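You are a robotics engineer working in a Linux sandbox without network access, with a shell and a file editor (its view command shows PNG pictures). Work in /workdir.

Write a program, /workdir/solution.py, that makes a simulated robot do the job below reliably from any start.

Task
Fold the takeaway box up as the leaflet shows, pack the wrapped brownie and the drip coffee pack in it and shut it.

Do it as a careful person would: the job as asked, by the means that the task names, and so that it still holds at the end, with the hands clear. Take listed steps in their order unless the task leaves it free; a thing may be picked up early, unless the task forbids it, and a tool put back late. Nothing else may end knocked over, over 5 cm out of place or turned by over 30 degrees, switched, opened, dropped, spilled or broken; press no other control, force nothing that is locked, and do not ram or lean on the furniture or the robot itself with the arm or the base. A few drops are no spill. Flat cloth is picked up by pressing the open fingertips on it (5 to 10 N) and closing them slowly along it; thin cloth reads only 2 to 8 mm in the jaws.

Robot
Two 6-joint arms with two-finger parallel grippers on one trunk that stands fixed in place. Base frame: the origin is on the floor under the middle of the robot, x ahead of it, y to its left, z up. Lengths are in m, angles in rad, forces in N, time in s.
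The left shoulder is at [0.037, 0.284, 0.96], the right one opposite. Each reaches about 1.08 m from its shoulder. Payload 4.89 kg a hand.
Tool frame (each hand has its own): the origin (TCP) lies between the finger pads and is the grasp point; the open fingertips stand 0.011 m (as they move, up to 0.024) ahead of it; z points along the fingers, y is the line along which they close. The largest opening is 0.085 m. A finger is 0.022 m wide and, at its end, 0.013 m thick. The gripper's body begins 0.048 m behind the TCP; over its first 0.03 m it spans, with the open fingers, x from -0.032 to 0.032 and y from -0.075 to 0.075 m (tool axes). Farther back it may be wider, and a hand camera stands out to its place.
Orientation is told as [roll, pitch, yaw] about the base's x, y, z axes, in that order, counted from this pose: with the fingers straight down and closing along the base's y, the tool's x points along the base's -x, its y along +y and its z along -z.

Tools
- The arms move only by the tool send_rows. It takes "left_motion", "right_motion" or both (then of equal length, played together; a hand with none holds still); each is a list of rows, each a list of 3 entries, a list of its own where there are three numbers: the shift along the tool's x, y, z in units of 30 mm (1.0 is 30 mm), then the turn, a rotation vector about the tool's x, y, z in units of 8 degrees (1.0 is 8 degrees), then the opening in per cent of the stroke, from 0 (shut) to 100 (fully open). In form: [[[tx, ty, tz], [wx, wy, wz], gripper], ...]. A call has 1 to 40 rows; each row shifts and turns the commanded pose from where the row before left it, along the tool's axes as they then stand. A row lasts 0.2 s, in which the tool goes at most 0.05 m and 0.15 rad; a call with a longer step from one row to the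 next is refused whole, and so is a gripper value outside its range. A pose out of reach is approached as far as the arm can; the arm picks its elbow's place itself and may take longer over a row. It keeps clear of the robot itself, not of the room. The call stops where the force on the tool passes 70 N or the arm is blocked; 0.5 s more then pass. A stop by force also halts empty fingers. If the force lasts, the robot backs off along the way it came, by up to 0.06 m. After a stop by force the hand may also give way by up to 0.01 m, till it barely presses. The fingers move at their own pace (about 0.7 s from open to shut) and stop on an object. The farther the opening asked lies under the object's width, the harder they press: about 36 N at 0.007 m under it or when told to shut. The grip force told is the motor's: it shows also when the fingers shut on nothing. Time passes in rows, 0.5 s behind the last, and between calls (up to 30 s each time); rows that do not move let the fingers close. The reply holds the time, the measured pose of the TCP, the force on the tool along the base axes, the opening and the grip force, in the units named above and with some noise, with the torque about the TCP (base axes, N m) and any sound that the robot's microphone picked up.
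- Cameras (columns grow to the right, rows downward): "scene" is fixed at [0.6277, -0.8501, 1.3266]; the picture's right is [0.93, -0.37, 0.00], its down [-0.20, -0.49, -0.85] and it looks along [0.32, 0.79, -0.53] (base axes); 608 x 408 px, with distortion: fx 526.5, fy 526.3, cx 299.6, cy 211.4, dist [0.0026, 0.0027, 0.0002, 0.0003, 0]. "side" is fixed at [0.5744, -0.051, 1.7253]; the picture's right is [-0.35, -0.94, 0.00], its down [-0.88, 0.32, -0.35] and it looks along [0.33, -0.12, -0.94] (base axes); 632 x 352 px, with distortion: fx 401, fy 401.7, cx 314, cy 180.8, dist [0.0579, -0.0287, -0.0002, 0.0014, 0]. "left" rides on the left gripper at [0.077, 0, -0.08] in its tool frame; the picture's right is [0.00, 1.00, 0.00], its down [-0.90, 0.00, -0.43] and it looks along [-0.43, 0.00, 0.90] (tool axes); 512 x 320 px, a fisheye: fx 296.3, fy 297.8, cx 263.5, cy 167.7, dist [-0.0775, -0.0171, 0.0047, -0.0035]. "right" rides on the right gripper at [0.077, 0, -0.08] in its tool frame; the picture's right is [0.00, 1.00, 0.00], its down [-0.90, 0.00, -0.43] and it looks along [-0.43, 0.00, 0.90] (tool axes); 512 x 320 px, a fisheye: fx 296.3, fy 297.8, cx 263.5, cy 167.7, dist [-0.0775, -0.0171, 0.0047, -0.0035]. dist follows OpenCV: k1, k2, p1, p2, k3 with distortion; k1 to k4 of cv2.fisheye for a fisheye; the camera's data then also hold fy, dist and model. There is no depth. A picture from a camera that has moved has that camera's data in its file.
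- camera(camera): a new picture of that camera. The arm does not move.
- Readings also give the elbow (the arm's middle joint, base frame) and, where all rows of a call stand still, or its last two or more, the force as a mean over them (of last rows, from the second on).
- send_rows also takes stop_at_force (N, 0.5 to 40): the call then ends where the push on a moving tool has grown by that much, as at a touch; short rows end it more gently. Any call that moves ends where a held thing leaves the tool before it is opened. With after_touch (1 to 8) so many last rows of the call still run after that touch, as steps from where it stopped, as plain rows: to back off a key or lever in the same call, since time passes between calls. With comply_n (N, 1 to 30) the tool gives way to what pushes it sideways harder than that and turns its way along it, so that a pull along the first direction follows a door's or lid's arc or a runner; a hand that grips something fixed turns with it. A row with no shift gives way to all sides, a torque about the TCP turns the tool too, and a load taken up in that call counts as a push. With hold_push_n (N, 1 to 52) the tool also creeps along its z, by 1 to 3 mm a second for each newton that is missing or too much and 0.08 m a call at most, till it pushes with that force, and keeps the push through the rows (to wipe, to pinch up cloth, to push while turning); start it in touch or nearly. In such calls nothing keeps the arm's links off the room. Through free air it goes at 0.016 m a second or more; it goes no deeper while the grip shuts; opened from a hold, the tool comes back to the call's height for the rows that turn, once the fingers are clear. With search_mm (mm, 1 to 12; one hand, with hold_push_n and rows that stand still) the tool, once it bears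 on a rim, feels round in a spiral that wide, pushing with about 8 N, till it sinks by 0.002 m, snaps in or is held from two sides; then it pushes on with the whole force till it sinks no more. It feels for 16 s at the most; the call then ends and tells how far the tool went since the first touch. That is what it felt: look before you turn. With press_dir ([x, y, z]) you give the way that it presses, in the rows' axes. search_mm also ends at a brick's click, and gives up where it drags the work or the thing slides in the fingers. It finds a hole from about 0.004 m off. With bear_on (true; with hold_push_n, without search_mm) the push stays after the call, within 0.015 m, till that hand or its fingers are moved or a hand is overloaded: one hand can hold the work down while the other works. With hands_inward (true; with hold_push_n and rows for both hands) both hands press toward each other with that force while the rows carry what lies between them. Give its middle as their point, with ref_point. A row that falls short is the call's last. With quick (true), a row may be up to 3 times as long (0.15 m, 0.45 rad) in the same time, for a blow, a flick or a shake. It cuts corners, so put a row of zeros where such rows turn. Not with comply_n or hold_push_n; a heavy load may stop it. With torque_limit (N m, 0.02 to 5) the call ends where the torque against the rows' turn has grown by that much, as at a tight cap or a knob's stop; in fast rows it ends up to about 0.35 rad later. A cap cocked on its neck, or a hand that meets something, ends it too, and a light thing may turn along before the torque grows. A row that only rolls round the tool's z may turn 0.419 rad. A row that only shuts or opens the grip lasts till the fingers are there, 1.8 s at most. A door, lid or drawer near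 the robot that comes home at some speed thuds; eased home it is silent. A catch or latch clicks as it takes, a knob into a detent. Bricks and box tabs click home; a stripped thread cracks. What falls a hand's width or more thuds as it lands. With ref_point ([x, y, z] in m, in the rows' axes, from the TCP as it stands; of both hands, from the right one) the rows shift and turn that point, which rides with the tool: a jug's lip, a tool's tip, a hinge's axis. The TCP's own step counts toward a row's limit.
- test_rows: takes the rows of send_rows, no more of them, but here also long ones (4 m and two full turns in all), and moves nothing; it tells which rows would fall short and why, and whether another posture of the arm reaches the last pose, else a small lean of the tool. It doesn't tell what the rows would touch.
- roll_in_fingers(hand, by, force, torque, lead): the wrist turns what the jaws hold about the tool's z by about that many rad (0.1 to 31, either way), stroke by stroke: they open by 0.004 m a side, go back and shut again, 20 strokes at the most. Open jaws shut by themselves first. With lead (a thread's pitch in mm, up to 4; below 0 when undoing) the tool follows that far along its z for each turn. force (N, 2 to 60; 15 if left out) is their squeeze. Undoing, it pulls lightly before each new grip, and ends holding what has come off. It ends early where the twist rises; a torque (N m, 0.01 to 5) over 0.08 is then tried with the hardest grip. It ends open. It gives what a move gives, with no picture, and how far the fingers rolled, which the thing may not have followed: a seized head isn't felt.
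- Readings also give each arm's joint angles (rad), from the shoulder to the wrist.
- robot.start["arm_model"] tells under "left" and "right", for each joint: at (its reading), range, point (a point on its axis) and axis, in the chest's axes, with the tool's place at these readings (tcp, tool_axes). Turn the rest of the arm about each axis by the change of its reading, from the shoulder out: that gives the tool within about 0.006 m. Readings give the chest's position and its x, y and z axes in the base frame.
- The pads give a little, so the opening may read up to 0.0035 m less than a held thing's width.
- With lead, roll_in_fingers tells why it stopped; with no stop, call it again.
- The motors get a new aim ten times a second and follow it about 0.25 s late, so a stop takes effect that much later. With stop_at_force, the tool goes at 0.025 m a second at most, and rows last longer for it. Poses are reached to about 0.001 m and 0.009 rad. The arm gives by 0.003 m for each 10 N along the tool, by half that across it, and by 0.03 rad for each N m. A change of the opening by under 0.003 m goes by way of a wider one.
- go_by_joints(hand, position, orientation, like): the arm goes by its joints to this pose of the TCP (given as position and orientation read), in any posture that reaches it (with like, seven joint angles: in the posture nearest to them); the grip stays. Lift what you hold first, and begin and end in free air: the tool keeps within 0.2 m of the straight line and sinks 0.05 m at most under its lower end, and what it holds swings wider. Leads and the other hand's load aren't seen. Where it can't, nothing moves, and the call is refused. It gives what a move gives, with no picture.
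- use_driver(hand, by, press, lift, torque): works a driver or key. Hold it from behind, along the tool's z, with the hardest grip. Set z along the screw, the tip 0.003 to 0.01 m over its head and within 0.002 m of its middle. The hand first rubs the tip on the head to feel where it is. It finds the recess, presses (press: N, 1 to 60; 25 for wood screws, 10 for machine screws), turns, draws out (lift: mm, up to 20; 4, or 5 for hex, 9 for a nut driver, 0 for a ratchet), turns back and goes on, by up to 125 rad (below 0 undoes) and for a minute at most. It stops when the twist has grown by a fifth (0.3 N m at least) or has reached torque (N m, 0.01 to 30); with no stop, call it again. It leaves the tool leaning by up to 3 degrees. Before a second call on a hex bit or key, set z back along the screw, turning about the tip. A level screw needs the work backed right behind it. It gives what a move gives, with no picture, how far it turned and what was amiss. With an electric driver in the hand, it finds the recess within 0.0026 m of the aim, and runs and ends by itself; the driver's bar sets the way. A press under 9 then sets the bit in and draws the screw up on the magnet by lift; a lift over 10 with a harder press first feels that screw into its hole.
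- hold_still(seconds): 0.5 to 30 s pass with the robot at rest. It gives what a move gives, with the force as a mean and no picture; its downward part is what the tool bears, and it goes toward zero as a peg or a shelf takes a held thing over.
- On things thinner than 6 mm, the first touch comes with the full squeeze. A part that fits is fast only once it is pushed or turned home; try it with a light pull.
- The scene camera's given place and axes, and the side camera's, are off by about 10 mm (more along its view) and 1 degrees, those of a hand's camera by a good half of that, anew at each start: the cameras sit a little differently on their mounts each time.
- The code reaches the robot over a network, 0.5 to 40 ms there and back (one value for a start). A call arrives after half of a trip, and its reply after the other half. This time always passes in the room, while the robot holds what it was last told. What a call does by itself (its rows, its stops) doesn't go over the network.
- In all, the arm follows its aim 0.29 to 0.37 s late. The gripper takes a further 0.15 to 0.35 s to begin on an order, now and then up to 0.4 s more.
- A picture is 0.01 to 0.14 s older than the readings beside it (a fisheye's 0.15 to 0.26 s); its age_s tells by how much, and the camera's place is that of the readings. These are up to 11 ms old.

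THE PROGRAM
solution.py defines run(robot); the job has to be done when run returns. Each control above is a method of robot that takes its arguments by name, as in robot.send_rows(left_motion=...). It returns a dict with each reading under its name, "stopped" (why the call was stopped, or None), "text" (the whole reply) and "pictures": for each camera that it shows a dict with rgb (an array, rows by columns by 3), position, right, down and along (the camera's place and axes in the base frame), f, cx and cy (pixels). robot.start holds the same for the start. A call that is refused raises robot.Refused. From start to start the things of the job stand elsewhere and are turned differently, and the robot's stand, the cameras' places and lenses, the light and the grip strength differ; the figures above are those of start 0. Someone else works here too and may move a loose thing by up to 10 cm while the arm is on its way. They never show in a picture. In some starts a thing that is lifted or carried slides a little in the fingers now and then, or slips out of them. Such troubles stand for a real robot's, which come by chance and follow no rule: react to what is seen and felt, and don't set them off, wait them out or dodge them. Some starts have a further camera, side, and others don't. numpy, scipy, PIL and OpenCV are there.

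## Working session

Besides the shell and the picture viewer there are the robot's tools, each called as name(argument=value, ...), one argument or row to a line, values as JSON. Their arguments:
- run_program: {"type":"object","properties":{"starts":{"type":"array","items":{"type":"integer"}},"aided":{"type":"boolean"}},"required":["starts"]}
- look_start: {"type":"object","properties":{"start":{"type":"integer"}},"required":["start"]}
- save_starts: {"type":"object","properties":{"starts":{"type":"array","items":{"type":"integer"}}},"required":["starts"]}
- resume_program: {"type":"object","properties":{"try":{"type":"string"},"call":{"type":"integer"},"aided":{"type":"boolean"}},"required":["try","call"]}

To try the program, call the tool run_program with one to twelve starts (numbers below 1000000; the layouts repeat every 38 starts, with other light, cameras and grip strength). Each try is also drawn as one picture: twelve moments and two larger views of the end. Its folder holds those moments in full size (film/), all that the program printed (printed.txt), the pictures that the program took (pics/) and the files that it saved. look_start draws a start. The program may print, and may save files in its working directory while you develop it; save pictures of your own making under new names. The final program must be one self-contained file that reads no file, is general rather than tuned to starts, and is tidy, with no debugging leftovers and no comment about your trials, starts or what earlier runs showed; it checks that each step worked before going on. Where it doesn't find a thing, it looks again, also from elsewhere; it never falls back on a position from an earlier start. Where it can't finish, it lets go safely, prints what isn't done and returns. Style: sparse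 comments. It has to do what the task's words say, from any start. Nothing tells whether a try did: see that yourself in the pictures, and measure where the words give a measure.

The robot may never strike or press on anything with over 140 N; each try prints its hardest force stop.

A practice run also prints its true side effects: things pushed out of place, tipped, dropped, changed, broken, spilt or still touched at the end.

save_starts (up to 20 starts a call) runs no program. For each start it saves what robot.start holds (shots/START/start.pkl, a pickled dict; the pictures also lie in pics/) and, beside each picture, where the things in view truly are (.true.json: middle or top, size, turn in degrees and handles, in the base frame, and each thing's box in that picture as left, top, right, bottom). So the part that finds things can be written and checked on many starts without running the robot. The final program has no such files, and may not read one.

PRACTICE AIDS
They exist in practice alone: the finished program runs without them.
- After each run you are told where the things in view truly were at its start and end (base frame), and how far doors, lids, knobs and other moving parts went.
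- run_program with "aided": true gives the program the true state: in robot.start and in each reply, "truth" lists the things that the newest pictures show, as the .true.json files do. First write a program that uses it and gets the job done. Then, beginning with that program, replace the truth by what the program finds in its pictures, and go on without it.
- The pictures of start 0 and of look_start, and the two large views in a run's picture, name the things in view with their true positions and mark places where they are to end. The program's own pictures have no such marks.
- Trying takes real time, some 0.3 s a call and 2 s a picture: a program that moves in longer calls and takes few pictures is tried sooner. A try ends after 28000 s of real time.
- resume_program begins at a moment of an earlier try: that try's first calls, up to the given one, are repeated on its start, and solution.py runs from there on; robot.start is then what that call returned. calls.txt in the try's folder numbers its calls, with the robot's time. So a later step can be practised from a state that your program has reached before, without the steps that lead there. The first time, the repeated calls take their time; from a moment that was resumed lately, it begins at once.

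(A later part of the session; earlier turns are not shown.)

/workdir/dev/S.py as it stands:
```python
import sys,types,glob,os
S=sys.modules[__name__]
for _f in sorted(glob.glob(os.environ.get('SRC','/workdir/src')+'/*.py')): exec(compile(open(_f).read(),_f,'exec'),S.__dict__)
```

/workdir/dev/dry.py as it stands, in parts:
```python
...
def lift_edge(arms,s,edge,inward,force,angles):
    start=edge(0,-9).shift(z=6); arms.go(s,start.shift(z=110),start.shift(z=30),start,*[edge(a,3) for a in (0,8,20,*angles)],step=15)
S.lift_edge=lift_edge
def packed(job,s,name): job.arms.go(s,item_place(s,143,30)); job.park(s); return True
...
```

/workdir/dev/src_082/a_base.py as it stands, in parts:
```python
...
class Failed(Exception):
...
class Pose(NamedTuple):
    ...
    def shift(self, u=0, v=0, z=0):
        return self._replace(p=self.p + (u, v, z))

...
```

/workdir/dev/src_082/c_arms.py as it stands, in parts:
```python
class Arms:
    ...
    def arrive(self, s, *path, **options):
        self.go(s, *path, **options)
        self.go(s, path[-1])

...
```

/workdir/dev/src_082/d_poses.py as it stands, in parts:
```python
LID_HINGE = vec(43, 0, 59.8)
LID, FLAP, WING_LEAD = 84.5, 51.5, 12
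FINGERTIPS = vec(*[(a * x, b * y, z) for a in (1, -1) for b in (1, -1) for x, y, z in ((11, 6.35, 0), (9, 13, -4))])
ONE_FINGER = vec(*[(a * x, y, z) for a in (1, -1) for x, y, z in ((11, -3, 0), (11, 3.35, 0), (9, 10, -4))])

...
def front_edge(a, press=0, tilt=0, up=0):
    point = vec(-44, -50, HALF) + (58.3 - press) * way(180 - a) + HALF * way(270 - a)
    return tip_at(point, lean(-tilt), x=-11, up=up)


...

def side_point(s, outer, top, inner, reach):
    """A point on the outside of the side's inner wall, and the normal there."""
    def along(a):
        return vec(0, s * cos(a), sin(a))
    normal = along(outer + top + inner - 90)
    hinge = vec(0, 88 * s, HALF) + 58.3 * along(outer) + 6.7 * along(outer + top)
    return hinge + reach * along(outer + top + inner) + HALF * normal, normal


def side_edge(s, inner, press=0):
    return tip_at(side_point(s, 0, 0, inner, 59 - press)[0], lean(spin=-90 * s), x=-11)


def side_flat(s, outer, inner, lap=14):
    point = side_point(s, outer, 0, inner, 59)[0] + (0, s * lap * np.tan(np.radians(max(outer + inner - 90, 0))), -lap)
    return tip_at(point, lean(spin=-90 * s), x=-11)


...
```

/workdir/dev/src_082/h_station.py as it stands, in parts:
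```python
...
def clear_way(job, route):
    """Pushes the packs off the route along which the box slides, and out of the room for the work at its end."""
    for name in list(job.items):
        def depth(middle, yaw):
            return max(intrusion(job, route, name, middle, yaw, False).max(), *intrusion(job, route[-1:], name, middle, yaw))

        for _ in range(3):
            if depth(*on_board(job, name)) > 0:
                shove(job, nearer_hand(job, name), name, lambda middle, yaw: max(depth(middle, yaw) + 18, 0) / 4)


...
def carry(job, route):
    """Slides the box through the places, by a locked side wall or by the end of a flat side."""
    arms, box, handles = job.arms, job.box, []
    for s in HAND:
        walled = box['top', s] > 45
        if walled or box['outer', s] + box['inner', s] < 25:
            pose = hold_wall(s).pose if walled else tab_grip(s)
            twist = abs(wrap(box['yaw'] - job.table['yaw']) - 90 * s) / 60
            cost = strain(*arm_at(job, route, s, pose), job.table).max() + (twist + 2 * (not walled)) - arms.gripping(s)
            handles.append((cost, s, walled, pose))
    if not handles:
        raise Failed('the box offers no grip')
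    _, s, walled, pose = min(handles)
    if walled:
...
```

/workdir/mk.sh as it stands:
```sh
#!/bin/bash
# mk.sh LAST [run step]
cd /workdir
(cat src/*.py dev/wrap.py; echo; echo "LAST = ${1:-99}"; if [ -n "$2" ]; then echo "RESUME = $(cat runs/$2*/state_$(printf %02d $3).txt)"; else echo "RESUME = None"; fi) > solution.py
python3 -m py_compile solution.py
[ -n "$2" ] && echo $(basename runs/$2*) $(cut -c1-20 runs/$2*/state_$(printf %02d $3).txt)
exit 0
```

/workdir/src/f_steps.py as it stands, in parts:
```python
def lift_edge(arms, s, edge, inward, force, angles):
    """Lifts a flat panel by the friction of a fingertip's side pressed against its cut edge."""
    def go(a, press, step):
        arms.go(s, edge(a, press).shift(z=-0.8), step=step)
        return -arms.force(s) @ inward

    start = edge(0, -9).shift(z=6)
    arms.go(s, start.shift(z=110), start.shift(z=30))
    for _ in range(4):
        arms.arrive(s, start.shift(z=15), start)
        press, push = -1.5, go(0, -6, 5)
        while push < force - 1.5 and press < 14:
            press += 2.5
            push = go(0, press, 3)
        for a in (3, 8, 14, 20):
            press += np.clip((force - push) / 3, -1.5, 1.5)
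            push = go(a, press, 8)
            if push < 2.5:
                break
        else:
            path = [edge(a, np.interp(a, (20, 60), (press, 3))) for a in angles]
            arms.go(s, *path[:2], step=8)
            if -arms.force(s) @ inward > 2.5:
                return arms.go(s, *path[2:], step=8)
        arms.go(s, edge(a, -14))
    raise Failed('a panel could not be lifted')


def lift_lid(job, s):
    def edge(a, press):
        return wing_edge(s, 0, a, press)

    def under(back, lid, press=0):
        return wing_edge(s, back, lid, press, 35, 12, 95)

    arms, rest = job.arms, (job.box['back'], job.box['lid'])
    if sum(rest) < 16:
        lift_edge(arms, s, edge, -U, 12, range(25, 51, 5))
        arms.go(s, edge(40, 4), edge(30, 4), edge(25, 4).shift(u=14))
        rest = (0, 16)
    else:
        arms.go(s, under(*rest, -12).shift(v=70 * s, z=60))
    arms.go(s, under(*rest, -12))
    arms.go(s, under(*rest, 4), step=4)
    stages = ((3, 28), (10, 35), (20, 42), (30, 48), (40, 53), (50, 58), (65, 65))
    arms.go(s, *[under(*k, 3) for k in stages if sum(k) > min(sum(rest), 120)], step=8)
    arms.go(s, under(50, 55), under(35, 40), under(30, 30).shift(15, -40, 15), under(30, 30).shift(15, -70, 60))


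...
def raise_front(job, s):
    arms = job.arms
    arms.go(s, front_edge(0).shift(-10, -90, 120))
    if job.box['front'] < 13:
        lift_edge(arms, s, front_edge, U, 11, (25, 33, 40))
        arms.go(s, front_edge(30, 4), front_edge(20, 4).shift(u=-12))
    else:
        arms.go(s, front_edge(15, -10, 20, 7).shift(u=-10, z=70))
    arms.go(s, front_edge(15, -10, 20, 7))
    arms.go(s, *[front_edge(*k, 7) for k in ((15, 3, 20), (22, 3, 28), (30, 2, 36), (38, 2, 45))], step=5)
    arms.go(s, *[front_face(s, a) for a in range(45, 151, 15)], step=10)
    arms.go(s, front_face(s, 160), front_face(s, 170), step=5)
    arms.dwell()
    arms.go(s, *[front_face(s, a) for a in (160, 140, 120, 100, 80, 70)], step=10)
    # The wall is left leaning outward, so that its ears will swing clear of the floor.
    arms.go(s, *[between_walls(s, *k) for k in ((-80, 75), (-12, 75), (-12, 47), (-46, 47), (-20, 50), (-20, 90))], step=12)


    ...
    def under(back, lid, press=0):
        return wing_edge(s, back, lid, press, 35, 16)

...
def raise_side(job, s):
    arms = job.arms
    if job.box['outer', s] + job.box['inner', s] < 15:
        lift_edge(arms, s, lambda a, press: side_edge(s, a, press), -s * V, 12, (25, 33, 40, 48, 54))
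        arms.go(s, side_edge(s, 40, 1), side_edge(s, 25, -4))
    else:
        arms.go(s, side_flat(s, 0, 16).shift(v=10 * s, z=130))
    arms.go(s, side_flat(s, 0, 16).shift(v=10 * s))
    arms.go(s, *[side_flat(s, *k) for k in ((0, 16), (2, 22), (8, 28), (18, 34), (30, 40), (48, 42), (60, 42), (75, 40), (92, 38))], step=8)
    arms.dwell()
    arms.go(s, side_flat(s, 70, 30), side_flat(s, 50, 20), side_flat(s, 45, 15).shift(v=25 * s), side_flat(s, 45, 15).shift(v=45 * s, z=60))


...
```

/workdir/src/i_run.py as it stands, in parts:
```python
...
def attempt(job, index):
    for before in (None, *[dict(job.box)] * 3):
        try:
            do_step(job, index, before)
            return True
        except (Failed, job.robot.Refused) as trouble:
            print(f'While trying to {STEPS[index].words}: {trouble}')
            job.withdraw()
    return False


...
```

```bash
cd /workdir && python3 - <<'E'
def sub(p,*pairs):
    t=open(p).read()
    for a,b in pairs:
        assert t.count(a)==1,(p,a,t.count(a))
        t=t.replace(a,b)
    open(p,'w').write(t)
sub('src/f_steps.py',
('''    """Lifts a flat panel by the friction of a fingertip's side pressed against its cut edge."""
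''','''    """Lifts a flat panel by the friction of a fingertip's side pressed against its cut edge, so that a
    finger will fit under it. Returns False if the edge is lost, as when the panel stands off the board already."""
'''),
("""    for _ in range(4):
        arms.arrive(s, start.shift(z=15), start)""","""    for _ in range(3):
        arms.arrive(s, start.shift(z=15), start)"""),
("""                return arms.go(s, *path[2:], step=8)
""","""                arms.go(s, *path[2:], step=8)
                return True
"""),
("""    raise Failed('a panel could not be lifted')
""","""    return False
"""),
("""    if sum(rest) < 16:
        lift_edge(arms, s, edge, -U, 12, range(25, 51, 5))
        arms.go(s, edge(40, 4), edge(30, 4), edge(25, 4).shift(u=14))
        rest = (0, 16)
    else:
        arms.go(s, under(*rest, -12).shift(v=70 * s, z=60))
""","""    if sum(rest) > RAISED:
        arms.go(s, under(*rest, -12).shift(v=70 * s, z=60))
    else:
        rest = (0, 16)
        if lift_edge(arms, s, edge, -U, 12, range(25, 51, 5)):
            arms.go(s, edge(40, 4), edge(30, 4), edge(25, 4).shift(u=14))
"""),
("""    if job.box['front'] < 13:
        lift_edge(arms, s, front_edge, U, 11, (25, 33, 40))
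        arms.go(s, front_edge(30, 4), front_edge(20, 4).shift(u=-12))
    else:
        arms.go(s, front_edge(15, -10, 20, 7).shift(u=-10, z=70))
""","""    if job.box['front'] > RAISED:
        arms.go(s, front_edge(15, -10, 20, 7).shift(u=-10, z=70))
    elif lift_edge(arms, s, front_edge, U, 11, (25, 33, 40)):
        arms.go(s, front_edge(30, 4), front_edge(20, 4).shift(u=-12))
"""),
("""    if job.box['outer', s] + job.box['inner', s] < 15:
        lift_edge(arms, s, lambda a, press: side_edge(s, a, press), -s * V, 12, (25, 33, 40, 48, 54))
        arms.go(s, side_edge(s, 40, 1), side_edge(s, 25, -4))
    else:
        arms.go(s, side_flat(s, 0, 16).shift(v=10 * s, z=130))
""","""    if side_slope(job.box, s) > RAISED:
        arms.go(s, side_flat(s, 0, 16).shift(v=10 * s, z=130))
    elif lift_edge(arms, s, lambda a, press: side_edge(s, a, press), -s * V, 12, (25, 33, 40, 48, 54)):
        arms.go(s, side_edge(s, 40, 1), side_edge(s, 25, -4))
"""))
sub('src/h_station.py',("box['outer', s] + box['inner', s] < 25","side_slope(box, s) < RAISED"))
sub('src/d_poses.py',("LID, FLAP, WING_LEAD = 84.5, 51.5, 12\n","LID, FLAP, WING_LEAD = 84.5, 51.5, 12\nRAISED = 22  # a panel that slopes by more than this needs no lifting by its edge\n"),
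("def side_point(s,","def side_slope(box, s):\n    return box['outer', s] + box['top', s] + box['inner', s]\n\n\ndef side_point(s,"))
sub('dev/dry.py',("for a in (0,8,20,*angles)],step=15)\n","for a in (0,8,20,*angles)],step=15); return True\n"))
E
sed -n 1,75p src/f_steps.py
```

```text
def lift_edge(arms, s, edge, inward, force, angles):
    """Lifts a flat panel by the friction of a fingertip's side pressed against its cut edge, so that a
    finger will fit under it. Returns False if the edge is lost, as when the panel stands off the board already."""
    def go(a, press, step):
        arms.go(s, edge(a, press).shift(z=-0.8), step=step)
        return -arms.force(s) @ inward

    start = edge(0, -9).shift(z=6)
    arms.go(s, start.shift(z=110), start.shift(z=30))
    for _ in range(3):
        arms.arrive(s, start.shift(z=15), start)
        press, push = -1.5, go(0, -6, 5)
        while push < force - 1.5 and press < 14:
            press += 2.5
            push = go(0, press, 3)
        for a in (3, 8, 14, 20):
            press += np.clip((force - push) / 3, -1.5, 1.5)
            push = go(a, press, 8)
            if push < 2.5:
                break
        else:
            path = [edge(a, np.interp(a, (20, 60), (press, 3))) for a in angles]
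            arms.go(s, *path[:2], step=8)
            if -arms.force(s) @ inward > 2.5:
                arms.go(s, *path[2:], step=8)
                return True
        arms.go(s, edge(a, -14))
    return False


def lift_lid(job, s):
    def edge(a, press):
        return wing_edge(s, 0, a, press)

    def under(back, lid, press=0):
        return wing_edge(s, back, lid, press, 35, 12, 95)

    arms, rest = job.arms, (job.box['back'], job.box['lid'])
    if sum(rest) > RAISED:
        arms.go(s, under(*rest, -12).shift(v=70 * s, z=60))
    else:
        rest = (0, 16)
        if lift_edge(arms, s, edge, -U, 12, range(25, 51, 5)):
            arms.go(s, edge(40, 4), edge(30, 4), edge(25, 4).shift(u=14))
    arms.go(s, under(*rest, -12))
    arms.go(s, under(*rest, 4), step=4)
    stages = ((3, 28), (10, 35), (20, 42), (30, 48), (40, 53), (50, 58), (65, 65))
    arms.go(s, *[under(*k, 3) for k in stages if sum(k) > min(sum(rest), 120)], step=8)
    arms.go(s, under(50, 55), under(35, 40), under(30, 30).shift(15, -40, 15), under(30, 30).shift(15, -70, 60))


def raise_back(job, s):
    arms = job.arms
    back, slope = job.box['back'], job.box['back'] + job.box['lid']
    ready = lid_pinch(back, slope, 85, 0)
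    arms.arrive(s, ready.shift(-20, -130, 20), ready.shift(v=-90))
    arms.go(s, ready, step=15)
    job.pinch(s, 1.5, 6, 'the lid')
    arms.go(s, *[lid_pinch(*k) for k in ((40, 70), (60, 80), (90, 88), (105, 85), (120, 80), (138, 75), (148, 72)) if k[0] > back], step=10)
    arms.go(s, *[lid_pinch(back, 72) for back in (156, 162, 168)], step=5)
    arms.dwell()
    arms.go(s, *[lid_pinch(*k) for k in ((150, 68), (135, 66), (120, 62), (100, 58), (75, 48))], step=10)
    free = lid_pinch(75, 48, 70, 0)
    arms.go(s, free, wait=3)
    arms.go(s, free.shift(-10, -90, 10), free.shift(-30, -130, 50))


def raise_front(job, s):
    arms = job.arms
    arms.go(s, front_edge(0).shift(-10, -90, 120))
    if job.box['front'] > RAISED:
        arms.go(s, front_edge(15, -10, 20, 7).shift(u=-10, z=70))
    elif lift_edge(arms, s, front_edge, U, 11, (25, 33, 40)):
        arms.go(s, front_edge(30, 4), front_edge(20, 4).shift(u=-12))
    arms.go(s, front_edge(15, -10, 20, 7))
```

```bash
cd /workdir && cat runs/07[4-9]*/report.txt runs/08*/report.txt 2>/dev/null | grep "^While" | grep -v INJECTED | sort | uniq -c | sort -rn; ls -d runs/07[4-9]* runs/08* | wc -l; export OMP_NUM_THREADS=1; seq 0 37 | xargs -P 2 -n 19 python3 dev/dry.py > /tmp/dry.txt; grep -c "^start" /tmp/dry.txt; grep FAILED /tmp/dry.txt
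cat > dev/x8.py <<'E'


# fault injection: give up once after each first lift
_lift_edge, _seen = lift_edge, set()


def lift_edge(arms, s, edge, inward, force, angles):
    key = tuple(inward)
    first = key not in _seen
    _seen.add(key)
    r = _lift_edge(arms, s, edge, inward, force, angles[:2 + (len(_seen) + int(abs(arms.robot.start['left_position'][0]) * 1e4)) % 4] if first else angles) if not first or len(angles) > 2 else None
    if first:
        arms.go(s, edge(30, 3), edge(20, -14))
        raise Failed('INJECTED')
    return r
E
sed -i 's/angles\[:2 + /angles[:3 + /; s/) % 4\] if first/) % 3] if first/' dev/x8.py; ./mk.sh 10; cat dev/x8.py >> solution.py; python3 -m py_compile solution.py
```

```text
     12 While trying to raise the right side: a panel could not be lifted
      5 While trying to raise the front wall: a fold does not stand as it should
      4 While trying to raise the back wall: a pose is out of reach
      4 While trying to pack the brownie: the load slipped out of the fingers
      4 While trying to pack the brownie: the brownie could not be picked up
      3 While trying to raise the front wall: a panel could not be lifted
      3 While trying to pack the coffee: the coffee was not found
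      2 While trying to pack the coffee: the load slipped out of the fingers
      2 While trying to lift the lid: the end of the side was missed
      1 While trying to tuck the flap in: a fold does not stand as it should
      1 While trying to raise the left side: a panel could not be lifted
      1 While trying to raise the left side: a fold does not stand as it should
      1 While trying to raise the front wall: the box was not recognised
      1 While trying to lift the lid: a fold does not stand as it should
      1 While trying to fold the left wing: a hand was stopped: stopped in row 3 (left hand): the arm was blocked (forearm on something outside); the commanded pose is now the measured one
79
38
```

run_program(
  starts=[114,139,147,156,121,130],
  aided=true,
)

```text
start 114: the program ran to its end; ended at 828 s after 469 calls; force stops 0; side effects: takeaway box right side is still touched; takeaway box right inner is still touched; picture: runs/085_start114/film.png
truly, at the start (base frame, m): takeaway box middle [0.798, -0.142, 0.749], turned -90.0 degrees; wrapped brownie middle [0.897, 0.13, 0.756], turned -33.0 degrees; takeaway box inside top [0.802, -0.142, 0.751], turned -90.0 degrees; drip coffee pack middle [0.986, -0.415, 0.756], turned 157.0 degrees; takeaway box right front ear middle [0.727, -0.246, 0.749], turned to -0.0 degrees (shut 90.0, open 0.0); takeaway box right inner wall middle [0.799, -0.323, 0.749], turned to -0.0 degrees (shut 90.0, open 0.0); takeaway box right wall top middle [0.799, -0.292, 0.749], turned to -0.0 degrees (shut 90.0, open 0.0); takeaway box right outer wall middle [0.799, -0.259, 0.749], turned to 0.0 degrees (shut 90.0, open 0.0); takeaway box front wall middle [0.726, -0.142, 0.749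], turned to 0.0 degrees (shut 90.0, open 0.0); takeaway box right back ear middle [0.87, -0.245, 0.749], turned to 0.0 degrees (shut 90.0, open 0.0); takeaway box left front ear middle [0.727, -0.038, 0.749], turned to -0.0 degrees (shut 90.0, open 0.0)
truly, at the end (base frame, m): takeaway box middle [0.755, -0.092, 0.75], turned -78.0 degrees; wrapped brownie middle [0.897, 0.13, 0.756], turned -33.0 degrees; takeaway box inside top [0.759, -0.091, 0.751], turned -78.0 degrees; drip coffee pack middle [0.987, -0.415, 0.756], turned 157.0 degrees; takeaway box right inner wall middle [0.772, -0.172, 0.78], turned to 97.6 degrees (shut 90.0, open 0.0); takeaway box right front ear middle [0.748, -0.181, 0.777], turned to 89.4 degrees (shut 90.0, open 0.0); takeaway box right outer wall middle [0.773, -0.179, 0.779], turned to 90.0 degrees (shut 90.0, open 0.0); takeaway box right wall top middle [0.773, -0.175, 0.808], turned to 82.9 degrees (shut 90.0, open 0.0); takeaway box right back ear middle [0.798, -0.17, 0.777], turned to 89.4 degrees (shut 90.0, open 0.0); takeaway box front wall middle [0.712, -0.102, 0.779], turned to 90.2 degrees (shut 90.0, open 0.0); takeaway box right lid wing middle [0.848, -0.173, 0.838], turned to 3.6 degrees (shut 90.0, open 0.0); takeaway box back wall middle [0.799, -0.083, 0.779], turned to 88.5 degrees (shut 90.0, open 0.0); takeaway box lid middle [0.828, -0.077, 0.838], turned to -42.9 degrees (shut 90.0, open 0.0); box board middle [0.884, -0.141, 0.744], turned -90.0 degrees; takeaway box left wall top middle [0.737, -0.009, 0.809], turned to 81.5 degrees (shut 90.0, open 0.0); takeaway box left lid wing middle [0.807, 0.019, 0.838], turned to 0.2 degrees (shut 90.0, open 0.0)
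truly, parts that move: takeaway box right front ear turns from 90 (shut) to 0 (open) degrees: -0 at the start, -66.7 to 151.6 on the way, 89.4 at the end; takeaway box right inner wall turns from 90 (shut) to 0 (open) degrees: -0 at the start, -0.2 to 105.6 on the way, 97.6 at the end; takeaway box right wall top turns from 90 (shut) to 0 (open) degrees: -0 at the start, -0.2 to 95.3 on the way, 82.9 at the end; takeaway box right outer wall turns from 90 (shut) to 0 (open) degrees: 0 at the start, -0.1 to 90.5 on the way, 90 at the end; takeaway box front wall turns from 90 (shut) to 0 (open) degrees: 0 at the start, 0 to 158.6 on the way, 90.2 at the end; takeaway box right back ear turns from 90 (shut) to 0 (open) degrees: 0 at the start, -75.4 to 151.4 on the way, 89.4 at the end; takeaway box left front ear turns from 90 (shut) to 0 (open) degrees: -0 at the start, -70.7 to 154.2 on the way, 89.3 at the end; takeaway box left inner wall turns from 90 (shut) to 0 (open) degrees: -0 at the start, -0 to 106.8 on the way, 97.7 at the end
While trying to lift the lid: INJECTED
   withdraw at call 57 ['lift_lid:970', 'lift_edge:1730']
While trying to raise the front wall: INJECTED
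   withdraw at call 159 ['raise_front:1000', 'lift_edge:1730']
While trying to raise the right side: INJECTED
   withdraw at call 295 ['raise_side:1056', 'lift_edge:1730']
While trying to raise the left side: INJECTED
   withdraw at call 409 ['raise_side:1056', 'lift_edge:1730']
real 1851 sim 828.4

start 139: the program ran to its end; ended at 772 s after 455 calls; force stops 0; side effects: takeaway box right side is still touched; takeaway box right inner is still touched; picture: runs/085_start139/film.png
truly, at the start (base frame, m): takeaway box middle [0.8, 0.01, 0.749], turned -90.0 degrees; wrapped brownie middle [0.879, 0.241, 0.756], turned 92.0 degrees; takeaway box inside top [0.804, 0.01, 0.751], turned -90.0 degrees; drip coffee pack middle [0.961, -0.259, 0.756], turned 174.0 degrees; takeaway box left front ear middle [0.729, 0.114, 0.749], turned to -0.0 degrees (shut 90.0, open 0.0); takeaway box left inner wall middle [0.8, 0.191, 0.749], turned to -0.0 degrees (shut 90.0, open 0.0); takeaway box left wall top middle [0.8, 0.16, 0.749], turned to -0.0 degrees (shut 90.0, open 0.0); takeaway box right front ear middle [0.729, -0.094, 0.749], turned to -0.0 degrees (shut 90.0, open 0.0); takeaway box left outer wall middle [0.8, 0.128, 0.749], turned to 0.0 degrees (shut 90.0, open 0.0); takeaway box right inner wall middle [0.8, -0.171, 0.749], turned to -0.0 degrees (shut 90.0, open 0.0); takeaway box right wall top middle [0.8, -0.14, 0.749], turned to -0.0 degrees (shut 90.0, open 0.0); takeaway box front wall middle [0.727, 0.01, 0.749], turned to 0.0 degrees (shut 90.0, open 0.0); takeaway box right outer wall middle [0.8, -0.108, 0.749], turned to 0.0 degrees (shut 90.0, open 0.0); takeaway box left back ear middle [0.871, 0.114, 0.749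], turned to 0.0 degrees (shut 90.0, open 0.0); takeaway box right back ear middle [0.871, -0.094, 0.749], turned to 0.0 degrees (shut 90.0, open 0.0); takeaway box back wall middle [0.873, 0.01, 0.749], turned to -0.0 degrees (shut 90.0, open 0.0)
truly, at the end (base frame, m): takeaway box middle [0.762, -0.051, 0.75], turned -80.0 degrees; wrapped brownie middle [0.909, 0.24, 0.756], turned 90.0 degrees; takeaway box inside top [0.766, -0.051, 0.751], turned -80.0 degrees; drip coffee pack middle [0.962, -0.259, 0.756], turned 174.0 degrees; takeaway box right inner wall middle [0.776, -0.132, 0.78], turned to 96.1 degrees (shut 90.0, open 0.0); takeaway box right outer wall middle [0.778, -0.139, 0.779], turned to 90.0 degrees (shut 90.0, open 0.0); takeaway box right front ear middle [0.753, -0.14, 0.777], turned to 89.4 degrees (shut 90.0, open 0.0); takeaway box right wall top middle [0.777, -0.135, 0.808], turned to 84.4 degrees (shut 90.0, open 0.0); takeaway box right back ear middle [0.803, -0.131, 0.777], turned to 89.4 degrees (shut 90.0, open 0.0); takeaway box front wall middle [0.719, -0.059, 0.778], turned to 90.6 degrees (shut 90.0, open 0.0); takeaway box right lid wing middle [0.853, -0.135, 0.837], turned to 1.1 degrees (shut 90.0, open 0.0); takeaway box back wall middle [0.807, -0.044, 0.779], turned to 88.2 degrees (shut 90.0, open 0.0); takeaway box lid middle [0.837, -0.039, 0.838], turned to -43.6 degrees (shut 90.0, open 0.0); takeaway box left wall top middle [0.748, 0.032, 0.809], turned to 81.8 degrees (shut 90.0, open 0.0); takeaway box left lid wing middle [0.82, 0.058, 0.837], turned to 0.2 degrees (shut 90.0, open 0.0); takeaway box left inner wall middle [0.748, 0.029, 0.781], turned to 97.4 degrees (shut 90.0, open 0.0)
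truly, parts that move: takeaway box left front ear turns from 90 (shut) to 0 (open) degrees: -0 at the start, -71.1 to 153.7 on the way, 89.3 at the end; takeaway box left inner wall turns from 90 (shut) to 0 (open) degrees: -0 at the start, -0.7 to 110.4 on the way, 97.4 at the end; takeaway box left wall top turns from 90 (shut) to 0 (open) degrees: -0 at the start, -0.4 to 98.2 on the way, 81.8 at the end; takeaway box right front ear turns from 90 (shut) to 0 (open) degrees: -0 at the start, -67.1 to 153.7 on the way, 89.4 at the end; takeaway box left outer wall turns from 90 (shut) to 0 (open) degrees: 0 at the start, -0.4 to 90.5 on the way, 89.6 at the end; takeaway box right inner wall turns from 90 (shut) to 0 (open) degrees: -0 at the start, -0 to 105.2 on the way, 96.1 at the end; takeaway box right wall top turns from 90 (shut) to 0 (open) degrees: -0 at the start, -0 to 99 on the way, 84.4 at the end; takeaway box front wall turns from 90 (shut) to 0 (open) degrees: 0 at the start, -0.1 to 158.8 on the way, 90.6 at the end
While trying to lift the lid: INJECTED
   withdraw at call 68 ['lift_lid:970', 'lift_edge:1730']
While trying to raise the front wall: INJECTED
   withdraw at call 141 ['raise_front:1000', 'lift_edge:1730']
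While trying to fold the left ears: an ear jammed
   withdraw at call 200 ['fold_ears:1031', 'fold_ear:1024']
While trying to raise the right side: INJECTED
   withdraw at call 298 ['raise_side:1056', 'lift_edge:1730']
While trying to raise the left side: INJECTED
   withdraw at call 393 ['raise_side:1056', 'lift_edge:1730']
real 1736 sim 772.3

start 147: the program ran to its end; ended at 722 s after 408 calls; force stops 0; side effects: takeaway box right side is still touched; takeaway box right inner is still touched; picture: runs/085_start147/film.png
truly, at the start (base frame, m): takeaway box middle [0.8, -0.04, 0.749], turned -90.0 degrees; wrapped brownie middle [0.942, 0.249, 0.756], turned -133.0 degrees; takeaway box inside top [0.804, -0.04, 0.751], turned -90.0 degrees; drip coffee pack middle [0.997, -0.259, 0.756], turned 19.0 degrees; takeaway box right front ear middle [0.729, -0.144, 0.749], turned to -0.0 degrees (shut 90.0, open 0.0); takeaway box right inner wall middle [0.8, -0.221, 0.749], turned to -0.0 degrees (shut 90.0, open 0.0); takeaway box right wall top middle [0.8, -0.19, 0.749], turned to -0.0 degrees (shut 90.0, open 0.0); takeaway box left inner wall middle [0.8, 0.141, 0.749], turned to -0.0 degrees (shut 90.0, open 0.0); takeaway box right outer wall middle [0.8, -0.158, 0.749], turned to 0.0 degrees (shut 90.0, open 0.0); takeaway box left wall top middle [0.8, 0.11, 0.749], turned to -0.0 degrees (shut 90.0, open 0.0); takeaway box left front ear middle [0.729, 0.064, 0.749], turned to -0.0 degrees (shut 90.0, open 0.0); takeaway box left outer wall middle [0.8, 0.078, 0.749], turned to 0.0 degrees (shut 90.0, open 0.0); takeaway box front wall middle [0.727, -0.04, 0.749], turned to 0.0 degrees (shut 90.0, open 0.0)
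truly, at the end (base frame, m): takeaway box middle [0.752, -0.032, 0.75], turned -103.0 degrees; wrapped brownie middle [0.943, 0.249, 0.756], turned -133.0 degrees; takeaway box inside top [0.756, -0.033, 0.751], turned -103.0 degrees; drip coffee pack middle [0.998, -0.259, 0.756], turned 19.0 degrees; takeaway box right wall top middle [0.733, -0.115, 0.808], turned to 82.6 degrees (shut 90.0, open 0.0); takeaway box right inner wall middle [0.733, -0.112, 0.78], turned to 97.9 degrees (shut 90.0, open 0.0); takeaway box right outer wall middle [0.732, -0.118, 0.779], turned to 90.0 degrees (shut 90.0, open 0.0); takeaway box right front ear middle [0.708, -0.11, 0.777], turned to 89.4 degrees (shut 90.0, open 0.0); takeaway box right back ear middle [0.758, -0.121, 0.777], turned to 89.4 degrees (shut 90.0, open 0.0); takeaway box front wall middle [0.709, -0.022, 0.779], turned to 90.3 degrees (shut 90.0, open 0.0); takeaway box right lid wing middle [0.803, -0.144, 0.838], turned to 3.4 degrees (shut 90.0, open 0.0); takeaway box back wall middle [0.795, -0.042, 0.779], turned to 88.1 degrees (shut 90.0, open 0.0); takeaway box lid middle [0.826, -0.05, 0.838], turned to -43.6 degrees (shut 90.0, open 0.0); takeaway box left wall top middle [0.771, 0.051, 0.809], turned to 80.9 degrees (shut 90.0, open 0.0); takeaway box left lid wing middle [0.847, 0.046, 0.838], turned to 0.2 degrees (shut 90.0, open 0.0); takeaway box left inner wall middle [0.77, 0.047, 0.781], turned to 98.3 degrees (shut 90.0, open 0.0)
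truly, parts that move: takeaway box right front ear turns from 90 (shut) to 0 (open) degrees: -0 at the start, -66.3 to 152.3 on the way, 89.4 at the end; takeaway box right inner wall turns from 90 (shut) to 0 (open) degrees: -0 at the start, -0.3 to 106.1 on the way, 97.9 at the end; takeaway box right wall top turns from 90 (shut) to 0 (open) degrees: -0 at the start, -0.3 to 99.5 on the way, 82.6 at the end; takeaway box left inner wall turns from 90 (shut) to 0 (open) degrees: -0 at the start, -0 to 108.4 on the way, 98.3 at the end; takeaway box right outer wall turns from 90 (shut) to 0 (open) degrees: 0 at the start, -0.1 to 90.5 on the way, 90 at the end; takeaway box left wall top turns from 90 (shut) to 0 (open) degrees: -0 at the start, -0 to 99.4 on the way, 80.9 at the end; takeaway box left front ear turns from 90 (shut) to 0 (open) degrees: -0 at the start, -70.7 to 151.4 on the way, 89.3 at the end; takeaway box left outer wall turns from 90 (shut) to 0 (open) degrees: 0 at the start, -0.1 to 90.5 on the way, 89.6 at the end
While trying to lift the lid: INJECTED
   withdraw at call 54 ['lift_lid:970', 'lift_edge:1730']
While trying to raise the front wall: INJECTED
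   withdraw at call 127 ['raise_front:1000', 'lift_edge:1730']
While trying to raise the right side: INJECTED
   withdraw at call 262 ['raise_side:1056', 'lift_edge:1730']
While trying to raise the left side: INJECTED
   withdraw at call 347 ['raise_side:1056', 'lift_edge:1730']
real 1594 sim 721.6

start 156: the program ran to its end; ended at 847 s after 499 calls; force stops 0; side effects: takeaway box right side is still touched; takeaway box right inner is still touched; picture: runs/085_start156/film.png
truly, at the start (base frame, m): takeaway box middle [0.7, -0.134, 0.749], turned -45.0 degrees; wrapped brownie middle [0.652, 0.172, 0.756], turned 13.0 degrees; takeaway box inside top [0.703, -0.132, 0.751], turned -45.0 degrees; drip coffee pack middle [0.974, -0.125, 0.756], turned 54.0 degrees; takeaway box left inner wall middle [0.572, -0.006, 0.749], turned to -0.0 degrees (shut 90.0, open 0.0); takeaway box left wall top middle [0.594, -0.029, 0.749], turned to -0.0 degrees (shut 90.0, open 0.0); takeaway box right front ear middle [0.723, -0.258, 0.749], turned to -0.0 degrees (shut 90.0, open 0.0); takeaway box front wall middle [0.649, -0.186, 0.749], turned to 0.0 degrees (shut 90.0, open 0.0); takeaway box left outer wall middle [0.617, -0.051, 0.749], turned to 0.0 degrees (shut 90.0, open 0.0); takeaway box left back ear middle [0.677, -0.011, 0.749], turned to 0.0 degrees (shut 90.0, open 0.0); takeaway box left front ear middle [0.576, -0.112, 0.749], turned to -0.0 degrees (shut 90.0, open 0.0); takeaway box right outer wall middle [0.783, -0.218, 0.749], turned to 0.0 degrees (shut 90.0, open 0.0); takeaway box right wall top middle [0.806, -0.24, 0.749], turned to -0.0 degrees (shut 90.0, open 0.0); takeaway box right inner wall middle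 [0.828, -0.263, 0.749], turned to -0.0 degrees (shut 90.0, open 0.0); takeaway box left lid wing middle [0.733, 0.036, 0.749], turned to 0.0 degrees (shut 90.0, open 0.0); takeaway box right back ear middle [0.824, -0.157, 0.749], turned to 0.0 degrees (shut 90.0, open 0.0)
truly, at the end (base frame, m): takeaway box middle [0.602, -0.115, 0.75], turned -53.0 degrees; wrapped brownie middle [0.652, 0.172, 0.756], turned 13.0 degrees; takeaway box inside top [0.605, -0.113, 0.751], turned -53.0 degrees; drip coffee pack middle [0.975, -0.125, 0.756], turned 54.0 degrees; takeaway box right inner wall middle [0.651, -0.181, 0.78], turned to 97.2 degrees (shut 90.0, open 0.0); takeaway box right wall top middle [0.653, -0.183, 0.808], turned to 83.3 degrees (shut 90.0, open 0.0); takeaway box right outer wall middle [0.655, -0.186, 0.779], turned to 90.0 degrees (shut 90.0, open 0.0); takeaway box right front ear middle [0.633, -0.198, 0.777], turned to 89.4 degrees (shut 90.0, open 0.0); takeaway box right back ear middle [0.674, -0.168, 0.777], turned to 89.4 degrees (shut 90.0, open 0.0); takeaway box front wall middle [0.567, -0.142, 0.778], turned to 89.8 degrees (shut 90.0, open 0.0); takeaway box right lid wing middle [0.72, -0.149, 0.838], turned to 3.2 degrees (shut 90.0, open 0.0); takeaway box back wall middle [0.637, -0.088, 0.779], turned to 88.5 degrees (shut 90.0, open 0.0); takeaway box lid middle [0.661, -0.07, 0.838], turned to -42.4 degrees (shut 90.0, open 0.0); takeaway box left wall top middle [0.55, -0.048, 0.808], turned to 81.6 degrees (shut 90.0, open 0.0); takeaway box left lid wing middle [0.602, 0.007, 0.838], turned to 0.2 degrees (shut 90.0, open 0.0); takeaway box left inner wall middle [0.552, -0.051, 0.78], turned to 97.6 degrees (shut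 90.0, open 0.0)
truly, parts that move: takeaway box left inner wall turns from 90 (shut) to 0 (open) degrees: -0 at the start, -0.2 to 109.2 on the way, 97.6 at the end; takeaway box left wall top turns from 90 (shut) to 0 (open) degrees: -0 at the start, -0.2 to 99.4 on the way, 81.6 at the end; takeaway box right front ear turns from 90 (shut) to 0 (open) degrees: -0 at the start, -68.3 to 154.4 on the way, 89.4 at the end; takeaway box front wall turns from 90 (shut) to 0 (open) degrees: 0 at the start, 0 to 159.2 on the way, 89.8 at the end; takeaway box left outer wall turns from 90 (shut) to 0 (open) degrees: 0 at the start, -0.1 to 90.5 on the way, 89.6 at the end; takeaway box left back ear turns from 90 (shut) to 0 (open) degrees: 0 at the start, -72.9 to 151.2 on the way, 89.3 at the end; takeaway box left front ear turns from 90 (shut) to 0 (open) degrees: -0 at the start, -72.5 to 152.5 on the way, 89.3 at the end; takeaway box right outer wall turns from 90 (shut) to 0 (open) degrees: 0 at the start, -0.1 to 90.5 on the way, 90 at the end
While trying to lift the lid: INJECTED
   withdraw at call 55 ['lift_lid:970', 'lift_edge:1730']
While trying to raise the front wall: INJECTED
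   withdraw at call 173 ['raise_front:1000', 'lift_edge:1730']
While trying to raise the right side: INJECTED
   withdraw at call 330 ['raise_side:1056', 'lift_edge:1730']
While trying to raise the left side: INJECTED
   withdraw at call 439 ['raise_side:1056', 'lift_edge:1730']
real 1837 sim 846.5

start 121: the program ran to its end; ended at 757 s after 460 calls; force stops 0; side effects: takeaway box right side is still touched; takeaway box right inner is still touched; picture: runs/085_start121/film.png
truly, at the start (base frame, m): takeaway box middle [0.757, -0.005, 0.749], turned -70.0 degrees; wrapped brownie middle [0.834, 0.246, 0.756], turned -16.0 degrees; takeaway box inside top [0.761, -0.004, 0.751], turned -70.0 degrees; drip coffee pack middle [0.865, -0.306, 0.756], turned -132.0 degrees; takeaway box left inner wall middle [0.695, 0.166, 0.749], turned to -0.0 degrees (shut 90.0, open 0.0); takeaway box left wall top middle [0.706, 0.136, 0.749], turned to -0.0 degrees (shut 90.0, open 0.0); takeaway box left front ear middle [0.655, 0.068, 0.749], turned to -0.0 degrees (shut 90.0, open 0.0); takeaway box left outer wall middle [0.717, 0.105, 0.749], turned to 0.0 degrees (shut 90.0, open 0.0); takeaway box left back ear middle [0.789, 0.117, 0.749], turned to 0.0 degrees (shut 90.0, open 0.0); takeaway box front wall middle [0.689, -0.03, 0.749], turned to 0.0 degrees (shut 90.0, open 0.0); takeaway box left lid wing middle [0.859, 0.136, 0.749], turned to 0.0 degrees (shut 90.0, open 0.0)
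truly, at the end (base frame, m): takeaway box middle [0.717, -0.015, 0.75], turned -99.0 degrees; wrapped brownie middle [0.835, 0.246, 0.756], turned -16.0 degrees; takeaway box inside top [0.721, -0.016, 0.751], turned -99.0 degrees; drip coffee pack middle [0.866, -0.306, 0.756], turned -132.0 degrees; takeaway box right inner wall middle [0.705, -0.097, 0.78], turned to 97.7 degrees (shut 90.0, open 0.0); takeaway box right outer wall middle [0.704, -0.103, 0.779], turned to 89.9 degrees (shut 90.0, open 0.0); takeaway box right wall top middle [0.705, -0.1, 0.808], turned to 82.8 degrees (shut 90.0, open 0.0); takeaway box right front ear middle [0.68, -0.096, 0.777], turned to 89.4 degrees (shut 90.0, open 0.0); takeaway box right back ear middle [0.73, -0.104, 0.777], turned to 89.4 degrees (shut 90.0, open 0.0); takeaway box front wall middle [0.674, -0.009, 0.779], turned to 89.6 degrees (shut 90.0, open 0.0); takeaway box right lid wing middle [0.773, -0.123, 0.839], turned to 5.6 degrees (shut 90.0, open 0.0); takeaway box back wall middle [0.761, -0.022, 0.779], turned to 89.7 degrees (shut 90.0, open 0.0); takeaway box lid middle [0.79, -0.027, 0.839], turned to -43.4 degrees (shut 90.0, open 0.0); takeaway box left wall top middle [0.73, 0.069, 0.809], turned to 82.8 degrees (shut 90.0, open 0.0); takeaway box left lid wing middle [0.804, 0.07, 0.839], turned to 0.1 degrees (shut 90.0, open 0.0); box board middle [0.836, -0.04, 0.744], turned -90.0 degrees
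truly, parts that move: takeaway box left inner wall turns from 90 (shut) to 0 (open) degrees: -0 at the start, -0.3 to 106.8 on the way, 96.4 at the end; takeaway box left wall top turns from 90 (shut) to 0 (open) degrees: -0 at the start, -0.1 to 99.1 on the way, 82.8 at the end; takeaway box left front ear turns from 90 (shut) to 0 (open) degrees: -0 at the start, -71.6 to 149.2 on the way, 89.3 at the end; takeaway box left outer wall turns from 90 (shut) to 0 (open) degrees: 0 at the start, -0.1 to 90.5 on the way, 89.5 at the end; takeaway box left back ear turns from 90 (shut) to 0 (open) degrees: 0 at the start, -76.7 to 152.1 on the way, 89.3 at the end; takeaway box front wall turns from 90 (shut) to 0 (open) degrees: 0 at the start, 0 to 158.9 on the way, 89.6 at the end; takeaway box left lid wing turns from 90 (shut) to 0 (open) degrees: 0 at the start, 0 to 0.2 on the way, 0.1 at the end; takeaway box right inner wall turns from 90 (shut) to 0 (open) degrees: -0 at the start, -0 to 108.8 on the way, 97.7 at the end
While trying to lift the lid: INJECTED
   withdraw at call 56 ['lift_lid:970', 'lift_edge:1730']
While trying to raise the front wall: INJECTED
   withdraw at call 130 ['raise_front:1000', 'lift_edge:1730']
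While trying to raise the right side: INJECTED
   withdraw at call 264 ['raise_side:1056', 'lift_edge:1730']
While trying to raise the left side: INJECTED
   withdraw at call 373 ['raise_side:1056', 'lift_edge:1730']
real 1673 sim 756.6

start 130: the program ran to its end; ended at 748 s after 432 calls; force stops 0; side effects: takeaway box right side is still touched; takeaway box right inner is still touched; picture: runs/085_start130/film.png
truly, at the start (base frame, m): takeaway box middle [0.8, 0.01, 0.749], turned -90.0 degrees; wrapped brownie middle [1.013, 0.208, 0.756], turned -128.0 degrees; takeaway box inside top [0.804, 0.01, 0.751], turned -90.0 degrees; drip coffee pack middle [0.921, -0.247, 0.756], turned 37.0 degrees; takeaway box left front ear middle [0.729, 0.114, 0.749], turned to -0.0 degrees (shut 90.0, open 0.0); takeaway box left inner wall middle [0.8, 0.191, 0.749], turned to -0.0 degrees (shut 90.0, open 0.0); takeaway box left wall top middle [0.8, 0.16, 0.749], turned to -0.0 degrees (shut 90.0, open 0.0); takeaway box right front ear middle [0.729, -0.094, 0.749], turned to -0.0 degrees (shut 90.0, open 0.0); takeaway box left outer wall middle [0.8, 0.128, 0.749], turned to 0.0 degrees (shut 90.0, open 0.0); takeaway box right inner wall middle [0.8, -0.171, 0.749], turned to -0.0 degrees (shut 90.0, open 0.0); takeaway box front wall middle [0.727, 0.01, 0.749], turned to 0.0 degrees (shut 90.0, open 0.0); takeaway box right wall top middle [0.8, -0.14, 0.749], turned to -0.0 degrees (shut 90.0, open 0.0); takeaway box right outer wall middle [0.8, -0.108, 0.749], turned to 0.0 degrees (shut 90.0, open 0.0); takeaway box left back ear middle [0.871, 0.114, 0.749], turned to 0.0 degrees (shut 90.0, open 0.0)
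truly, at the end (base frame, m): takeaway box middle [0.75, 0.013, 0.75], turned -79.0 degrees; wrapped brownie middle [1.013, 0.208, 0.756], turned -128.0 degrees; takeaway box inside top [0.754, 0.014, 0.751], turned -79.0 degrees; drip coffee pack middle [0.921, -0.247, 0.756], turned 37.0 degrees; takeaway box right front ear middle [0.741, -0.075, 0.777], turned to 89.4 degrees (shut 90.0, open 0.0); takeaway box right wall top middle [0.766, -0.07, 0.808], turned to 83.7 degrees (shut 90.0, open 0.0); takeaway box right inner wall middle [0.765, -0.067, 0.78], turned to 96.8 degrees (shut 90.0, open 0.0); takeaway box right outer wall middle [0.767, -0.074, 0.779], turned to 89.9 degrees (shut 90.0, open 0.0); takeaway box right back ear middle [0.791, -0.066, 0.777], turned to 89.4 degrees (shut 90.0, open 0.0); takeaway box front wall middle [0.707, 0.005, 0.778], turned to 88.7 degrees (shut 90.0, open 0.0); takeaway box right lid wing middle [0.838, -0.07, 0.839], turned to 1.1 degrees (shut 90.0, open 0.0); takeaway box back wall middle [0.794, 0.021, 0.779], turned to 90.4 degrees (shut 90.0, open 0.0); takeaway box lid middle [0.821, 0.026, 0.839], turned to -42.3 degrees (shut 90.0, open 0.0); takeaway box left wall top middle [0.735, 0.097, 0.809], turned to 80.5 degrees (shut 90.0, open 0.0); takeaway box left lid wing middle [0.803, 0.122, 0.839], turned to 0.2 degrees (shut 90.0, open 0.0); box board middle [0.885, 0.01, 0.744], turned -90.0 degrees
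truly, parts that move: takeaway box left front ear turns from 90 (shut) to 0 (open) degrees: -0 at the start, -72 to 152.5 on the way, 89.3 at the end; takeaway box left inner wall turns from 90 (shut) to 0 (open) degrees: -0 at the start, -0 to 106 on the way, 98.7 at the end; takeaway box left wall top turns from 90 (shut) to 0 (open) degrees: -0 at the start, -0 to 99.1 on the way, 80.5 at the end; takeaway box right front ear turns from 90 (shut) to 0 (open) degrees: -0 at the start, -70.1 to 156.2 on the way, 89.4 at the end; takeaway box left outer wall turns from 90 (shut) to 0 (open) degrees: 0 at the start, -0.1 to 90.5 on the way, 89.6 at the end; takeaway box right inner wall turns from 90 (shut) to 0 (open) degrees: -0 at the start, -0.5 to 108.1 on the way, 96.8 at the end; takeaway box front wall turns from 90 (shut) to 0 (open) degrees: 0 at the start, 0 to 159 on the way, 88.7 at the end; takeaway box right wall top turns from 90 (shut) to 0 (open) degrees: -0 at the start, -0.4 to 98.6 on the way, 83.7 at the end
While trying to lift the lid: INJECTED
   withdraw at call 55 ['lift_lid:970', 'lift_edge:1730']
While trying to raise the front wall: INJECTED
   withdraw at call 152 ['raise_front:1000', 'lift_edge:1730']
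While trying to raise the right side: INJECTED
   withdraw at call 285 ['raise_side:1056', 'lift_edge:1730']
While trying to raise the left side: INJECTED
   withdraw at call 371 ['raise_side:1056', 'lift_edge:1730']
real 1679 sim 747.9
```

```bash
cd /workdir && cat src/*.py > solution.py && python3 -m py_compile solution.py && wc solution.py && (python3 -m pyflakes solution.py 2>/dev/null || true); grep -n "open(\|truth\|pickle\|imwrite\|np.save" solution.py | head; grep -n "#" solution.py | head -60
```

```text
 1541  9035 70363 solution.py
23:LEAFLET_DEPTH, SHELF_DEPTH, SHELF_HEIGHT = 450, 350, 490  # from the table's near edge
423:                    # Rows are relative, so free readings are averaged into the aim to cancel its offset.
525:RAISED = 22  # a panel that slopes by more than this needs no lifting by its edge
1008:    # The wall is left leaning outward, so that its ears will swing clear of the floor.
```

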